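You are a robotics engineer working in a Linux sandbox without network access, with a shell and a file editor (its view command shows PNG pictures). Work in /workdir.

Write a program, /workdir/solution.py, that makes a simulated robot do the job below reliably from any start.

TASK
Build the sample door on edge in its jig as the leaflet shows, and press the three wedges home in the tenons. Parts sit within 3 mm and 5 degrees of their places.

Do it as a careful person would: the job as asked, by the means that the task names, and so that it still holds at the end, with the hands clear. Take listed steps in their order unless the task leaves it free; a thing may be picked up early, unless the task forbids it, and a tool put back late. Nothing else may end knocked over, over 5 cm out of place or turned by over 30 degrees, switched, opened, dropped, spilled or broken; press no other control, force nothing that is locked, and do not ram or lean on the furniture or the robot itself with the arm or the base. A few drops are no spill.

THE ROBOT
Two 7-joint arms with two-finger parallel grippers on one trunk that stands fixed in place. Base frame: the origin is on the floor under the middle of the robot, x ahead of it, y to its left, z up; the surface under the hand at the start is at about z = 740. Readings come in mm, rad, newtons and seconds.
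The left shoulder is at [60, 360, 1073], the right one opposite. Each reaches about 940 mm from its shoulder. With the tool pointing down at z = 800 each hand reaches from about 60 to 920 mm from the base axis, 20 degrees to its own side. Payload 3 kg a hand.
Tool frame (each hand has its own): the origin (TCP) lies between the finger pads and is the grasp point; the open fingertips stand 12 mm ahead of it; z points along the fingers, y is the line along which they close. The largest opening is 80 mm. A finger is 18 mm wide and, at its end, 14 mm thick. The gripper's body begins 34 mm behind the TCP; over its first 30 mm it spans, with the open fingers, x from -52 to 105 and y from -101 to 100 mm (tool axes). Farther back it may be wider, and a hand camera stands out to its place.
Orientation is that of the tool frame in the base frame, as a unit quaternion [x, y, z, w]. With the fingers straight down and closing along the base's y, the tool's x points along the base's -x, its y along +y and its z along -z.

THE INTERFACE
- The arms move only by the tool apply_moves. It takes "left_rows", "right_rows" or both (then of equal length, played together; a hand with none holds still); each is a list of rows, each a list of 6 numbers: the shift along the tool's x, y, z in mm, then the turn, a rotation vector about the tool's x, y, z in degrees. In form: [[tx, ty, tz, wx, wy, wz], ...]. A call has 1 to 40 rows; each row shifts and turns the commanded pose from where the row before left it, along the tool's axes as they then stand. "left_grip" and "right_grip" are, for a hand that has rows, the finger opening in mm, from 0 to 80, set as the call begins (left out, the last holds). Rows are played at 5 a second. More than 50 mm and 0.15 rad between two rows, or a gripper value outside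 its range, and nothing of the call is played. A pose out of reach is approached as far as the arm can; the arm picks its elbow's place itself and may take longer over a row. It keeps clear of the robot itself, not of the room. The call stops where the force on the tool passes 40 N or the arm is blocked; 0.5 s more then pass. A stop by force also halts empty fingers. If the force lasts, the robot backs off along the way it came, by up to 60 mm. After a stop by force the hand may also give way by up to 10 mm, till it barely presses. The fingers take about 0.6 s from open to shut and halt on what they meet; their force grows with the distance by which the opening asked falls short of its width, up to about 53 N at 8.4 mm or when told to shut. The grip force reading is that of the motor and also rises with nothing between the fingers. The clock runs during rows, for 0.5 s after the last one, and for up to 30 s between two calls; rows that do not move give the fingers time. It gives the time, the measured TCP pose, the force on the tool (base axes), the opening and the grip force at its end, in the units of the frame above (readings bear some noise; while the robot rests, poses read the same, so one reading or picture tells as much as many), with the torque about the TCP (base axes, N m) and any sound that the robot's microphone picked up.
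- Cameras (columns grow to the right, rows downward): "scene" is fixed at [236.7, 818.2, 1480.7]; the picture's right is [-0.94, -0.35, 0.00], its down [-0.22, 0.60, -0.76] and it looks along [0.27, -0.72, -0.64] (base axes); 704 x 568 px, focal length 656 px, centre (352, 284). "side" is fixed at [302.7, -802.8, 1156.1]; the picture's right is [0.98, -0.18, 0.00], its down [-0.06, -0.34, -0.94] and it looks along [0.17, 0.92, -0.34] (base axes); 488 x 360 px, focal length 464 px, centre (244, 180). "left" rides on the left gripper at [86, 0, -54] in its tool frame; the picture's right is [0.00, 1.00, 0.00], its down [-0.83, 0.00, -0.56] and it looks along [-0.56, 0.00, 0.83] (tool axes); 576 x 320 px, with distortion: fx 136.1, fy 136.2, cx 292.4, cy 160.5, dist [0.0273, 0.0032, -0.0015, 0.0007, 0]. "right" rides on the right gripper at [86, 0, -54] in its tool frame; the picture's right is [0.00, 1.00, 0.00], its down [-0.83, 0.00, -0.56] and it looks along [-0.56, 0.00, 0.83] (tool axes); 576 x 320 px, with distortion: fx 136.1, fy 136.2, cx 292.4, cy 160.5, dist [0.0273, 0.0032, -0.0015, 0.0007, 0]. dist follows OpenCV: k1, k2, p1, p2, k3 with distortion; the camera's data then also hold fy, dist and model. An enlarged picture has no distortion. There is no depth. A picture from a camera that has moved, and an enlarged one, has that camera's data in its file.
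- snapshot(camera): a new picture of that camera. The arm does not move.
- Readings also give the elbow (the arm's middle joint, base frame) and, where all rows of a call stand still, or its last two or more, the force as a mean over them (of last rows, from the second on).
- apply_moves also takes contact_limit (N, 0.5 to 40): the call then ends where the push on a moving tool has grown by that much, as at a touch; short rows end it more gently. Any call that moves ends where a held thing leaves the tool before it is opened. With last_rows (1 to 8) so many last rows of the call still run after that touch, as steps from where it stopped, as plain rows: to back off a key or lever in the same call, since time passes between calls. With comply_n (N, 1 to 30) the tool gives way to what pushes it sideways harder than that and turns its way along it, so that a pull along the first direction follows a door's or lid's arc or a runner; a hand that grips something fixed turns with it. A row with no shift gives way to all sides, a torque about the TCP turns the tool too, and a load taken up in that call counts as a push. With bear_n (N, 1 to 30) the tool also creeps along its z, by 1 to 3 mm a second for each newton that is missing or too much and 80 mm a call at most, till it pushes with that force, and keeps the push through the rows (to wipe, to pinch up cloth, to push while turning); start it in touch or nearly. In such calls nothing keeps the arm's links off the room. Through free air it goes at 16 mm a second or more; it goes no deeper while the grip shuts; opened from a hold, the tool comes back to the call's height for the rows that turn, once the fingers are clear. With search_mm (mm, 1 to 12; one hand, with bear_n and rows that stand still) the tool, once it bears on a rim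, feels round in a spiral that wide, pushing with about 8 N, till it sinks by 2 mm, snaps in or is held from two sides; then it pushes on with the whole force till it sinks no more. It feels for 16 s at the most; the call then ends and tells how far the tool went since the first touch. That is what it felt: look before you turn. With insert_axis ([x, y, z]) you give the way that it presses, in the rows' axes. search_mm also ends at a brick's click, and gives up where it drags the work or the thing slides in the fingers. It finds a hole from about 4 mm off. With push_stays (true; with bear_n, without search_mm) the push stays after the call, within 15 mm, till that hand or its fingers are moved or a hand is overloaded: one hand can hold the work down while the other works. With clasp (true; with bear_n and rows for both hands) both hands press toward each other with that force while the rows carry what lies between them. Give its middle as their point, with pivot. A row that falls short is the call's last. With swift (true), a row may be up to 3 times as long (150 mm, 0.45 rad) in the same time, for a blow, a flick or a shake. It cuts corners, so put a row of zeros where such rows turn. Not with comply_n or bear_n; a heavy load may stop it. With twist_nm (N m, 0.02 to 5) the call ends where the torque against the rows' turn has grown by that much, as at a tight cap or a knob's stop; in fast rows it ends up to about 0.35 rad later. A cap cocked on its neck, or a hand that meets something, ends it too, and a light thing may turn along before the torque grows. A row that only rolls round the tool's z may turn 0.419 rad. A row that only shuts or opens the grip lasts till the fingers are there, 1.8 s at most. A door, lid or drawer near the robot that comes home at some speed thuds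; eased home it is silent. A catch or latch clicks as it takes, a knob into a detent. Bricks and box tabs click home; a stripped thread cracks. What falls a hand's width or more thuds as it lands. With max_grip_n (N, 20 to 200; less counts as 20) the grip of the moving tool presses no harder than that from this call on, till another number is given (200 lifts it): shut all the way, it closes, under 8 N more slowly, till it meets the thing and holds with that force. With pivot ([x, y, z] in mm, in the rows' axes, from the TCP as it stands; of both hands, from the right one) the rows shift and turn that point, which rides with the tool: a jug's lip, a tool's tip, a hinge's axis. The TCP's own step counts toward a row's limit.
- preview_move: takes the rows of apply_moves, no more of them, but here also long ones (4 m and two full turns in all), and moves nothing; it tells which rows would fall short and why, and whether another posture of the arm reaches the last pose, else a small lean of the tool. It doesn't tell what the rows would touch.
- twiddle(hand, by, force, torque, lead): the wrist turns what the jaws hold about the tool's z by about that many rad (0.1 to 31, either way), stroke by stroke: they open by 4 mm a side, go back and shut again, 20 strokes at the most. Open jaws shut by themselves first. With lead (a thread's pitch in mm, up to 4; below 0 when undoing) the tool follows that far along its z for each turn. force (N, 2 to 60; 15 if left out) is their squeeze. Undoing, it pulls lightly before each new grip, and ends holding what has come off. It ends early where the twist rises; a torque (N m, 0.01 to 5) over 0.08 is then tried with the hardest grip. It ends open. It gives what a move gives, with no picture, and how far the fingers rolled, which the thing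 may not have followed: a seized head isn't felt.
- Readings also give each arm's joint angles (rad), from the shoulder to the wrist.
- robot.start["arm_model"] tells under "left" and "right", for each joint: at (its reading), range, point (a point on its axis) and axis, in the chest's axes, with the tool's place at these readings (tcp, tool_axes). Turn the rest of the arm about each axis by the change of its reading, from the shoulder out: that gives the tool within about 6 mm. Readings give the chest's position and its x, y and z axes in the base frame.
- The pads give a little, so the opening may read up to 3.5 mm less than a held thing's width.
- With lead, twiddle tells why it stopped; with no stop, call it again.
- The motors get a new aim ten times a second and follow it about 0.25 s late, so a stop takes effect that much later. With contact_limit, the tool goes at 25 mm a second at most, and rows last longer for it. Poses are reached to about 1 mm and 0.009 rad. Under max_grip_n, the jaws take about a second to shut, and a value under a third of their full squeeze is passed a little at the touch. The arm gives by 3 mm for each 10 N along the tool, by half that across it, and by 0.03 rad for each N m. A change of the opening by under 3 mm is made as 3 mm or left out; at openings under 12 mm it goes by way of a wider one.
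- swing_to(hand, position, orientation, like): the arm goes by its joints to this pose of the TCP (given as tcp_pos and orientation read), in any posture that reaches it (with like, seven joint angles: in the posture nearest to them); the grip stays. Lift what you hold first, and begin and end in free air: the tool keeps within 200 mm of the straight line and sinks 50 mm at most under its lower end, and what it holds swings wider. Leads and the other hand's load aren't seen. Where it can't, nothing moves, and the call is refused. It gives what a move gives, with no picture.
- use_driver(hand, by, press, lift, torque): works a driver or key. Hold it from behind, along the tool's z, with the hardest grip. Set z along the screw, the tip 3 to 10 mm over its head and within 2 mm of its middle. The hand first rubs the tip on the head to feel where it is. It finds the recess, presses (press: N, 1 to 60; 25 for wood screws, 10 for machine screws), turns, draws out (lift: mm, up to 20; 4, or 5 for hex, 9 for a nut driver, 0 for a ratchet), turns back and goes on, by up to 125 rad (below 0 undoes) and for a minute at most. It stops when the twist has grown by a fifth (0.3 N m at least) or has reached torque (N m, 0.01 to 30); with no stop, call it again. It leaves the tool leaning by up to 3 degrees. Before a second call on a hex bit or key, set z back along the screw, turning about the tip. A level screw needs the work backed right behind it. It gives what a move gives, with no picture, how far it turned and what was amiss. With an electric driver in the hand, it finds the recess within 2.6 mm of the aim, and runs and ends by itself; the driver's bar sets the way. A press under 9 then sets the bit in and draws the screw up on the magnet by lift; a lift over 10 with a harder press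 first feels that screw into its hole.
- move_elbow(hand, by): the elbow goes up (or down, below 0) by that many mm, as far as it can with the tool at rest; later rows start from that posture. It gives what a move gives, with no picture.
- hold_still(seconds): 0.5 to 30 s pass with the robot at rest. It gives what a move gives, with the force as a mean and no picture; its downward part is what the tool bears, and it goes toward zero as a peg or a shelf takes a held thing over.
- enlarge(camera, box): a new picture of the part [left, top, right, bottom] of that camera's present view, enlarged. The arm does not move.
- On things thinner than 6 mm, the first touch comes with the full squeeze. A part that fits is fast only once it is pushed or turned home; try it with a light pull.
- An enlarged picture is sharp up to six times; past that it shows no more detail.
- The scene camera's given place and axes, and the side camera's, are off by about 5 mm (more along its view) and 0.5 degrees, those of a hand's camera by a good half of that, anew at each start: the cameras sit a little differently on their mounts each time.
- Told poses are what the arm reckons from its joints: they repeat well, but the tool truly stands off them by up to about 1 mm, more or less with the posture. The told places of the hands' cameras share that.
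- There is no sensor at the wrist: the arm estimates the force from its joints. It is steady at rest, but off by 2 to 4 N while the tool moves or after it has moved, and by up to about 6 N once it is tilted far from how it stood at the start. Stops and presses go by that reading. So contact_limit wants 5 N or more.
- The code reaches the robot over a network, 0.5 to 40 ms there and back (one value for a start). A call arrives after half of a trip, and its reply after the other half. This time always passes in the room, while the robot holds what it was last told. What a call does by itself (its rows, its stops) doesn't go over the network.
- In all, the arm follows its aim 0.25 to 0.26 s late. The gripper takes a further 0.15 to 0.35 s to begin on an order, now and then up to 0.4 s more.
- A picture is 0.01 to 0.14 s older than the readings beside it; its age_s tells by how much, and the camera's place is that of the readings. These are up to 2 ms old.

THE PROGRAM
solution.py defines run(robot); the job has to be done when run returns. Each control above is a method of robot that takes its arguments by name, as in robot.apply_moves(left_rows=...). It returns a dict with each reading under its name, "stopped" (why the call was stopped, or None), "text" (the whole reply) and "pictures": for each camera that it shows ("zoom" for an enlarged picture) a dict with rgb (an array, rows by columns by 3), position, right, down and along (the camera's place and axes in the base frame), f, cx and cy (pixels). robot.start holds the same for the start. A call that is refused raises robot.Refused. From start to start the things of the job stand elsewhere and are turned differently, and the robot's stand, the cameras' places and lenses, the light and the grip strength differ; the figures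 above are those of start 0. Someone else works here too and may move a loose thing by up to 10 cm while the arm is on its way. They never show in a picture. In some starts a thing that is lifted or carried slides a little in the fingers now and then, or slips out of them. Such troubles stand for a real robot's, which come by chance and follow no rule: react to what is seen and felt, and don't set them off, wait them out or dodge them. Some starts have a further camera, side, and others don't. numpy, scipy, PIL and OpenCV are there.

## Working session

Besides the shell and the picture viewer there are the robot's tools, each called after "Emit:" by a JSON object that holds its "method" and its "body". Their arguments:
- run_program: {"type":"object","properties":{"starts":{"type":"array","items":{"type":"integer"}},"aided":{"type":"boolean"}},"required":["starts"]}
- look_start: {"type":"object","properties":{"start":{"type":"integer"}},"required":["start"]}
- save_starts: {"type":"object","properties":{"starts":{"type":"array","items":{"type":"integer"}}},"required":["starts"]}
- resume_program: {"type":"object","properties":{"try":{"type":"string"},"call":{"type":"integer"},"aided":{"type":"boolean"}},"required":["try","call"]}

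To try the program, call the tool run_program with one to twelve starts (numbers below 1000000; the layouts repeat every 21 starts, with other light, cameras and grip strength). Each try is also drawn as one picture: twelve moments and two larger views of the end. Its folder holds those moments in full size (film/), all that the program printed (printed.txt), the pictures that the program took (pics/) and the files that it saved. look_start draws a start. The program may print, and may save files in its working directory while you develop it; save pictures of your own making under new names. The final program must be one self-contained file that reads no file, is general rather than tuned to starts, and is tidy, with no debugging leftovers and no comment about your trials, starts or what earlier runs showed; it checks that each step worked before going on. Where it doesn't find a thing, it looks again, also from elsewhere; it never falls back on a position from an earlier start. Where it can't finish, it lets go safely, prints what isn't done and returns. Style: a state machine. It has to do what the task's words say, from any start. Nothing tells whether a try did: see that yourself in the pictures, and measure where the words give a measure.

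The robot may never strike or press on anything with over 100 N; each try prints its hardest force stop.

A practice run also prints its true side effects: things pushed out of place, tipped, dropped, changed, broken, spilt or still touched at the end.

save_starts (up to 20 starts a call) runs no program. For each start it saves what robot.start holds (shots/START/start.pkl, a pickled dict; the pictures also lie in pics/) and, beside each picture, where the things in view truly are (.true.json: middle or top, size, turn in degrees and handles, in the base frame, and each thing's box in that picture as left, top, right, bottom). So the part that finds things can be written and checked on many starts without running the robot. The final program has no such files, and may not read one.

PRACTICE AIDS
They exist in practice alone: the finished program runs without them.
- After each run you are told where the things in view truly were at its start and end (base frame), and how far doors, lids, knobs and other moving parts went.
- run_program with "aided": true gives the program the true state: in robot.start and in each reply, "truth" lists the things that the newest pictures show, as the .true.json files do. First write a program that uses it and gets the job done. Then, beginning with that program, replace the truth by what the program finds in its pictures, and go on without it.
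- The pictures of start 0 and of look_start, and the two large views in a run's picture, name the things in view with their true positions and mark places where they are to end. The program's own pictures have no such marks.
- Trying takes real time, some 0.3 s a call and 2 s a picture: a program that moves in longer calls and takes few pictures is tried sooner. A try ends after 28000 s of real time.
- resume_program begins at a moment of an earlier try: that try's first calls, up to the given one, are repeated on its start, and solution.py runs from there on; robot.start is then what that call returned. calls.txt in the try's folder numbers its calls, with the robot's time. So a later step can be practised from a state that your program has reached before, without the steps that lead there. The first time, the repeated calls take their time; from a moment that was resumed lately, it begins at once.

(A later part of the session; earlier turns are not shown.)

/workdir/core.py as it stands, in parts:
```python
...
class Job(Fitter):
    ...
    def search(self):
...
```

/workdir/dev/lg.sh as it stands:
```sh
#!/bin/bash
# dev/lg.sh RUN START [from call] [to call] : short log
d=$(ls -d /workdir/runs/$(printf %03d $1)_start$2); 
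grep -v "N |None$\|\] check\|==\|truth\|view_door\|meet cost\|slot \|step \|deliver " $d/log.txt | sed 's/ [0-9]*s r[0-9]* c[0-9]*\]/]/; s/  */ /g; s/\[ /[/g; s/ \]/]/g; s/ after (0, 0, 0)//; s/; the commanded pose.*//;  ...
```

View /tmp/m.png

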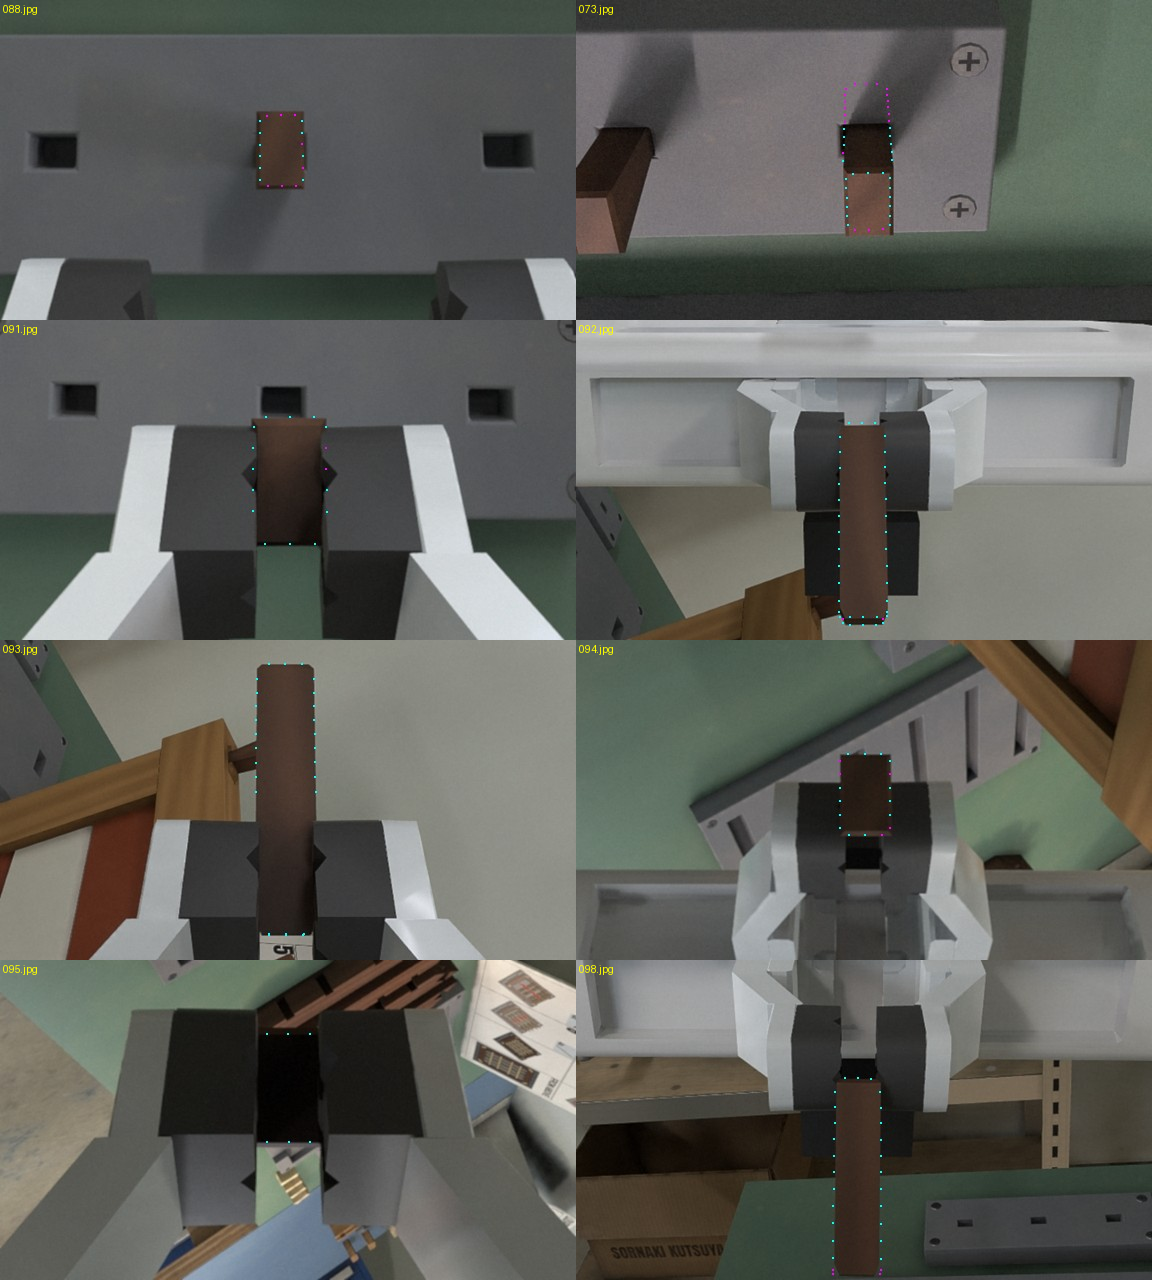

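```bash
cd /workdir; dev/lg.sh 29 24 199 245 | cut -c1-170 | head -12; dev/lg.sh 29 27 45 100 | cut -c1-200; cat dev/off.py; ls runs/029_start24/pics | grep png | sort -n | tail -2;  ls runs/029_start24/pics | wc -l; echo; grep -h "\] grip" runs/0{18,23,29}_*/log.txt | python3 -c "
import sys,re
for l in sys.stdin:
    v=list(map(float,re.search(r'change \[(.*?)\]',l).group(1).split()))
    if max(map(abs,v))>1.8: print(re.sub(' +',' ',l).strip()[:130])
"
```

```text
[199] confirm end rail q 0.04 moved [0.6 0.9] #029
[199] TROUBLE the end rail is not where it was
[233] leaflet 0.92 moved [5. 0.6]
[233] found lock stile 0.76 [496.31 -47.63 757.23] [0. 0. 1.]
[233] found end rail 0.67 [839.12 190.41 750.36] [0. 1. -0.]
[233] missing []
[233] fetch end rail at [839.12 190.41 750.36] left cost 3.2 grasp [-1.2 11.44 -35.] z [0.09 -0.06 -0.99] width 37.8 opening 63.8
[240] confirm end rail q 0.82 moved [2.3 0.3] #030
[45] found hinge stile 0.79 [441.66 -12.36 757.59] [0. -0. 1.]
[45] found lock stile 0.74 [358.17 92.37 757.42] [0. -0.01 1.]
[45] found lock rail 0.70 [728.64 272.57 750.5] [0.02 -1. -0.]
[45] found end rail 0.71 [554.18 380.05 757.22] [1. -0.01 -0.]
[45] found end rail 0.74 [625.94 25.1 750.64] [0.02 1. 0.]
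[45] missing []
[45] drag end rail by [0.99 119.92 0.] 6 deg left cost 0.0 then 0.9102044866135829
[49] confirm end rail q 0.87 moved [0.9 0.8] #001
[51] > apply_moves stopped in row 6 (left hand): the force on the tool changed by as much as was asked
[54] fetch hinge stile at [441.66 -12.36 757.59] left cost 0.0 grasp [-0. 0. 3.5] z [-0. -0. -1.] width 22.0 opening 48.0
[59] confirm hinge stile q 0.84 moved [0.8 0.1] #002
[66] grip hinge stile q 0.79 opening 21.9 change [-0.04 0.12 -0.18 -0.13 0.19 -0.31] #003
[71] grip hinge stile q 0.80 opening 21.9 change [0.09 0.04 -0.07 -0.1 -0.01 0.] #004
[71] line_up hinge stile 0.0 left error [-0.1 -0.93 -0.91 0.07 -0.08 0.12] #005
[72] entered 0 None at [-0.29 0. 1.22 0.12 1.22 0.16] force [-1.7 -2.1 3.2]
[73] > apply_moves stopped in row 4 (left hand): the force on the tool changed by as much as was asked
[73] lowered drop 0.0 at [0.49 0.09 -8.32 -0.04 0.33 -0.16] force [-2. -1.1 4.]
[78] grip hinge stile q 0.76 opening 21.9 change [0.36 0.02 -0.37 -0.15 3.1 -0.] #006
[78] line_up hinge stile 0.0 left error [-0.23 -0.52 -0.21 0.07 -0.02 0.08] #007
[79] entered 1 None at [0.88 -0.06 1.1 0.2 -0.98 0.04] force [-2.4 -0.2 3.3]
[80] > apply_moves  stopped in row 3 (left hand): the force on the tool passed its limit at 40 N (the readings are from after the stop)
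[80] lowered drop 0.0 at [-0.95 -0.51 -9.26 -0.28 -0.9 -0.1] force [-1.8 -1.3 0.1]
[85] grip hinge stile q 0.77 opening 21.9 change [-0.22 0.01 0.01 -0.08 -1.79 0.05] #008
[85] line_up hinge stile 0.0 left error [0.07 -0.94 -0.99 0.02 -0.04 0.15] #009
[86] entered 2 None at [-0.54 0.34 -0.65 0.14 -0.26 0.14] force [0.8 -1.9 -0.3]
[87] lowered drop 0.0 at [-0.02 0.64 0.44 -0.46 0.23 0.03] force [-4.4 2.2 11.2]
[94] seen hinge stile 0.0 q 0.83 colour 1.00 127 off [0.02 -0.04 0.07 -0.2 -0.11 0.12]
[94] fetch end rail at [626.94 145.02 750.64] left cost 0.9 grasp [0. 7. -80.] z [0.02 -0. -1.] width 22.0 opening 48.0
[97] confirm end rail q 0.81 moved [3.4 0.7] #011
# offline access to pickled jobs
import sys,glob,pickle,time
sys.path.insert(0,'/workdir'); sys.dont_write_bytecode=True
import numpy as np, core
from core import *
np.set_printoptions(precision=2,suppress=True,linewidth=200)
core.note=lambda t,**k: print(t)
class Dummy:
    class Refused(Exception): pass
def load(run,call):
    p=glob.glob(f'/workdir/runs/{int(run):03d}_*/st/{int(call):04d}.pkl')[0]
    j=pickle.load(open(p,'rb')); j.robot=Dummy()
    for t in j.things: t.shape=core.SHAPES[t.name]
    return j
import json,cv2
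def pic(run,n):
    d=glob.glob(f'/workdir/runs/{int(run):03d}_*/pics/{int(n):03d}_*.json')[0]
    p=json.load(open(d)); p['rgb']=cv2.imread(d[:-4]+'png')[...,::-1].copy(); return p
def draw(views,things,out='/tmp/a.png',k=2):
    ims=[]
    for v in views:
        im=cv2.resize(v.rgb,None,fx=k,fy=k,interpolation=cv2.INTER_CUBIC)
        for th in things:
            t=Track(v,th,things,1.0)
            if t.count:
                for p,q in zip(v.project(moved(th.pose,t.points))[0],t.support()):
                    cv2.circle(im,tuple(np.rint((p+.5)*k-.5).astype(int).tolist()),1,(0,255,255) if q>.4 else (255,0,255),-1)
        ims.append(im)
    cv2.imwrite(out,np.vstack(ims)[...,::-1])
1125_zoom.png
1126_zoom.png
1114

[425 617s r758 c81] grip wedge q 0.44 after (16, 8, 30) opening 7.8 change [ 1.01 -0.58 7.69 -0.09 -13.81 -0.1 ] #ov/070
[437 638s r795 c87] grip wedge q 0.41 after (16, 8, 30) opening 7.8 change [-0.56 -0.26 -3.03 0.24 10.02 -0.01] #ov/073
[440 641s r802 c89] grip wedge q 0.45 after (16, 8, 30) opening 7.8 change [-15.26 0.13 -0.5 -0.04 31.82 0.02] #ov/075
[453 668s r833 c91] grip wedge q 0.46 after (0, 0, 0) opening 7.5 change [ 1.08 -0.99 -0.07 -0.35 -3.43 0.4 ] #ov/078
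[465 681s r851 c93] grip wedge q 0.50 after (0, 0, 0) opening 7.5 change [-0.31 -0. 1.98 -0.04 -3.38 0.18] #ov/082
[476 696s r872 c95] grip wedge q 0.42 after (16, 8, 30) opening 7.8 change [ 2.58 -0.63 0.84 -0.27 -9.36 -0.02] #ov/084
[560 790s r987 c117] grip wedge q 0.44 after (16, 8, 30) opening 7.8 change [ 4.37 -0.07 5.87 0.08 -16.26 0. ] #ov/086
[564 798s r999 c118] grip wedge q 0.46 after (-8, 0, 12) opening 7.8 change [-6.98 -0.25 -3.76 -0.16 16.63 -0.17] #ov/087
[701 989s r1417 c127] grip wedge q 0.47 after (0, 0, 6) opening 7.8 change [-2.31 0.24 -1.37 0.14 7.26 -0.12] #ov/119
[706 992s r1422 c127] grip wedge q 0.46 after (0, 0, 0) opening 7.8 change [ 1.77 -0.21 1.93 -0.27 -6.71 -0.04] #ov/120
[754 1056s r1570 c130] grip wedge q 0.45 after (0, 8, -12) opening 7.8 change [ 2.19 -0.37 7.45 0.21 -14.46 -0.04] #ov/132
[57 65s r85 c25] grip end rail q 0.44 after (16, 8, 30) opening 21.8 change [-15.98 -1.21 0.36 -0.04 -0.14 0.59] #ov/002
[202 279s r322 c50] grip lock rail q 0.68 after (0, 0, 0) opening 21.1 change [ 0.19 0.76 0.34 0.07 -2.35 -0.06] #ov/020
[327 481s r570 c69] grip red board q 0.47 after (0, 0, 0) opening 8.0 change [-0.88 -0.78 1.28 0.31 3.31 -0.26] #ov/044
[429 639s r778 c103] grip red board q 0.55 after (0, 0, 0) opening 8.0 change [ 0.41 -0.27 4.34 0.05 0.18 0.09] #ov/064
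[169 213s r243 c55] grip hinge stile q 0.67 after (0, 0, 0) opening 35.5 change [-0.19 0.91 -0.24 0.1 4.51 0.05] #ov/011
[161 207s r237 c61] grip end rail q 0.79 opening 20.9 change [-0.4 -0.01 0.66 -0.02 2.76 -0.05] #ov/006
[304 454s r526 c102] grip end rail q 0.78 opening 21.1 change [ 0.08 -0.09 -0.04 -0.03 -3.12 -0.08] #ov/030
[545 820s r981 c172] grip white board q 0.68 opening 7.9 change [ 0.02 -0.01 0.55 0.07 2.32 -0. ] #ov/064
[595 899s r1072 c191] grip red board q 0.68 opening 8.2 change [-0.19 -0.01 3.45 0.18 2.4 -0.16] #ov/074
[57 66s r83 c21] grip end rail q 0.70 opening 8.2 change [ 0.88 0.33 -2.36 -0.21 0.66 0.51] #ov/002
[98 131s r164 c39] grip hinge stile q 0.75 opening 21.4 change [ 0.04 0. -0.07 -0.04 -2.96 0.05] #ov/008
[596 903s r1098 c172] grip wedge q 0.59 opening 7.3 change [ 8.34 -0.03 -5.5 -0.03 0.42 0.01] #ov/091
[622 952s r1150 c176] grip wedge q 0.59 opening 7.3 change [-5.69 0. 9.04 -0. 5.32 0. ] #ov/095
[626 960s r1160 c177] grip wedge q 0.63 opening 7.3 change [ 5.34 -0. -4.67 -0.01 7.23 0. ] #ov/096
[638 987s r1190 c179] grip wedge q 0.65 opening 6.9 change [-5.21 -0.38 7.78 0.06 0.89 -0.14] #ov/099
[78 96s r122 c32] grip hinge stile q 0.76 opening 21.9 change [ 0.36 0.02 -0.37 -0.15 3.1 -0. ] #ov/006
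[195 304s r389 c62] grip end rail q 0.78 opening 21.9 change [-1.21 -0.23 -2.49 -0.13 0.54 0.31] #ov/030
[318 543s r684 c110] grip white board q 0.60 opening 7.8 change [-0.79 0.19 1.83 0.51 -0.22 -0.01] #ov/054
[341 584s r734 c123] grip red board q 0.67 opening 7.8 change [-1.18 0.14 1.85 -0.34 -0.8 0.09] #ov/059
[503 824s r997 c167] grip wedge q 0.74 opening 8.1 change [-0.89 0. -1.21 0.02 -6.81 0.01] #ov/085
```

```bash
cd /workdir && ls && wc -l src/*
```

```text
build.sh
core.py
data
dev
pics
runs
shots
solution.py
src
src_ctx5
start0
    18 src/00_head.py
   260 src/10_geometry.py
   109 src/20_models.py
   249 src/30_vision.py
   166 src/40_arm.py
   337 src/50_finding.py
    88 src/55_grasps.py
   245 src/60_cell.py
   394 src/70_hands.py
   227 src/80_door.py
   301 src/90_job.py
  2394 total
```

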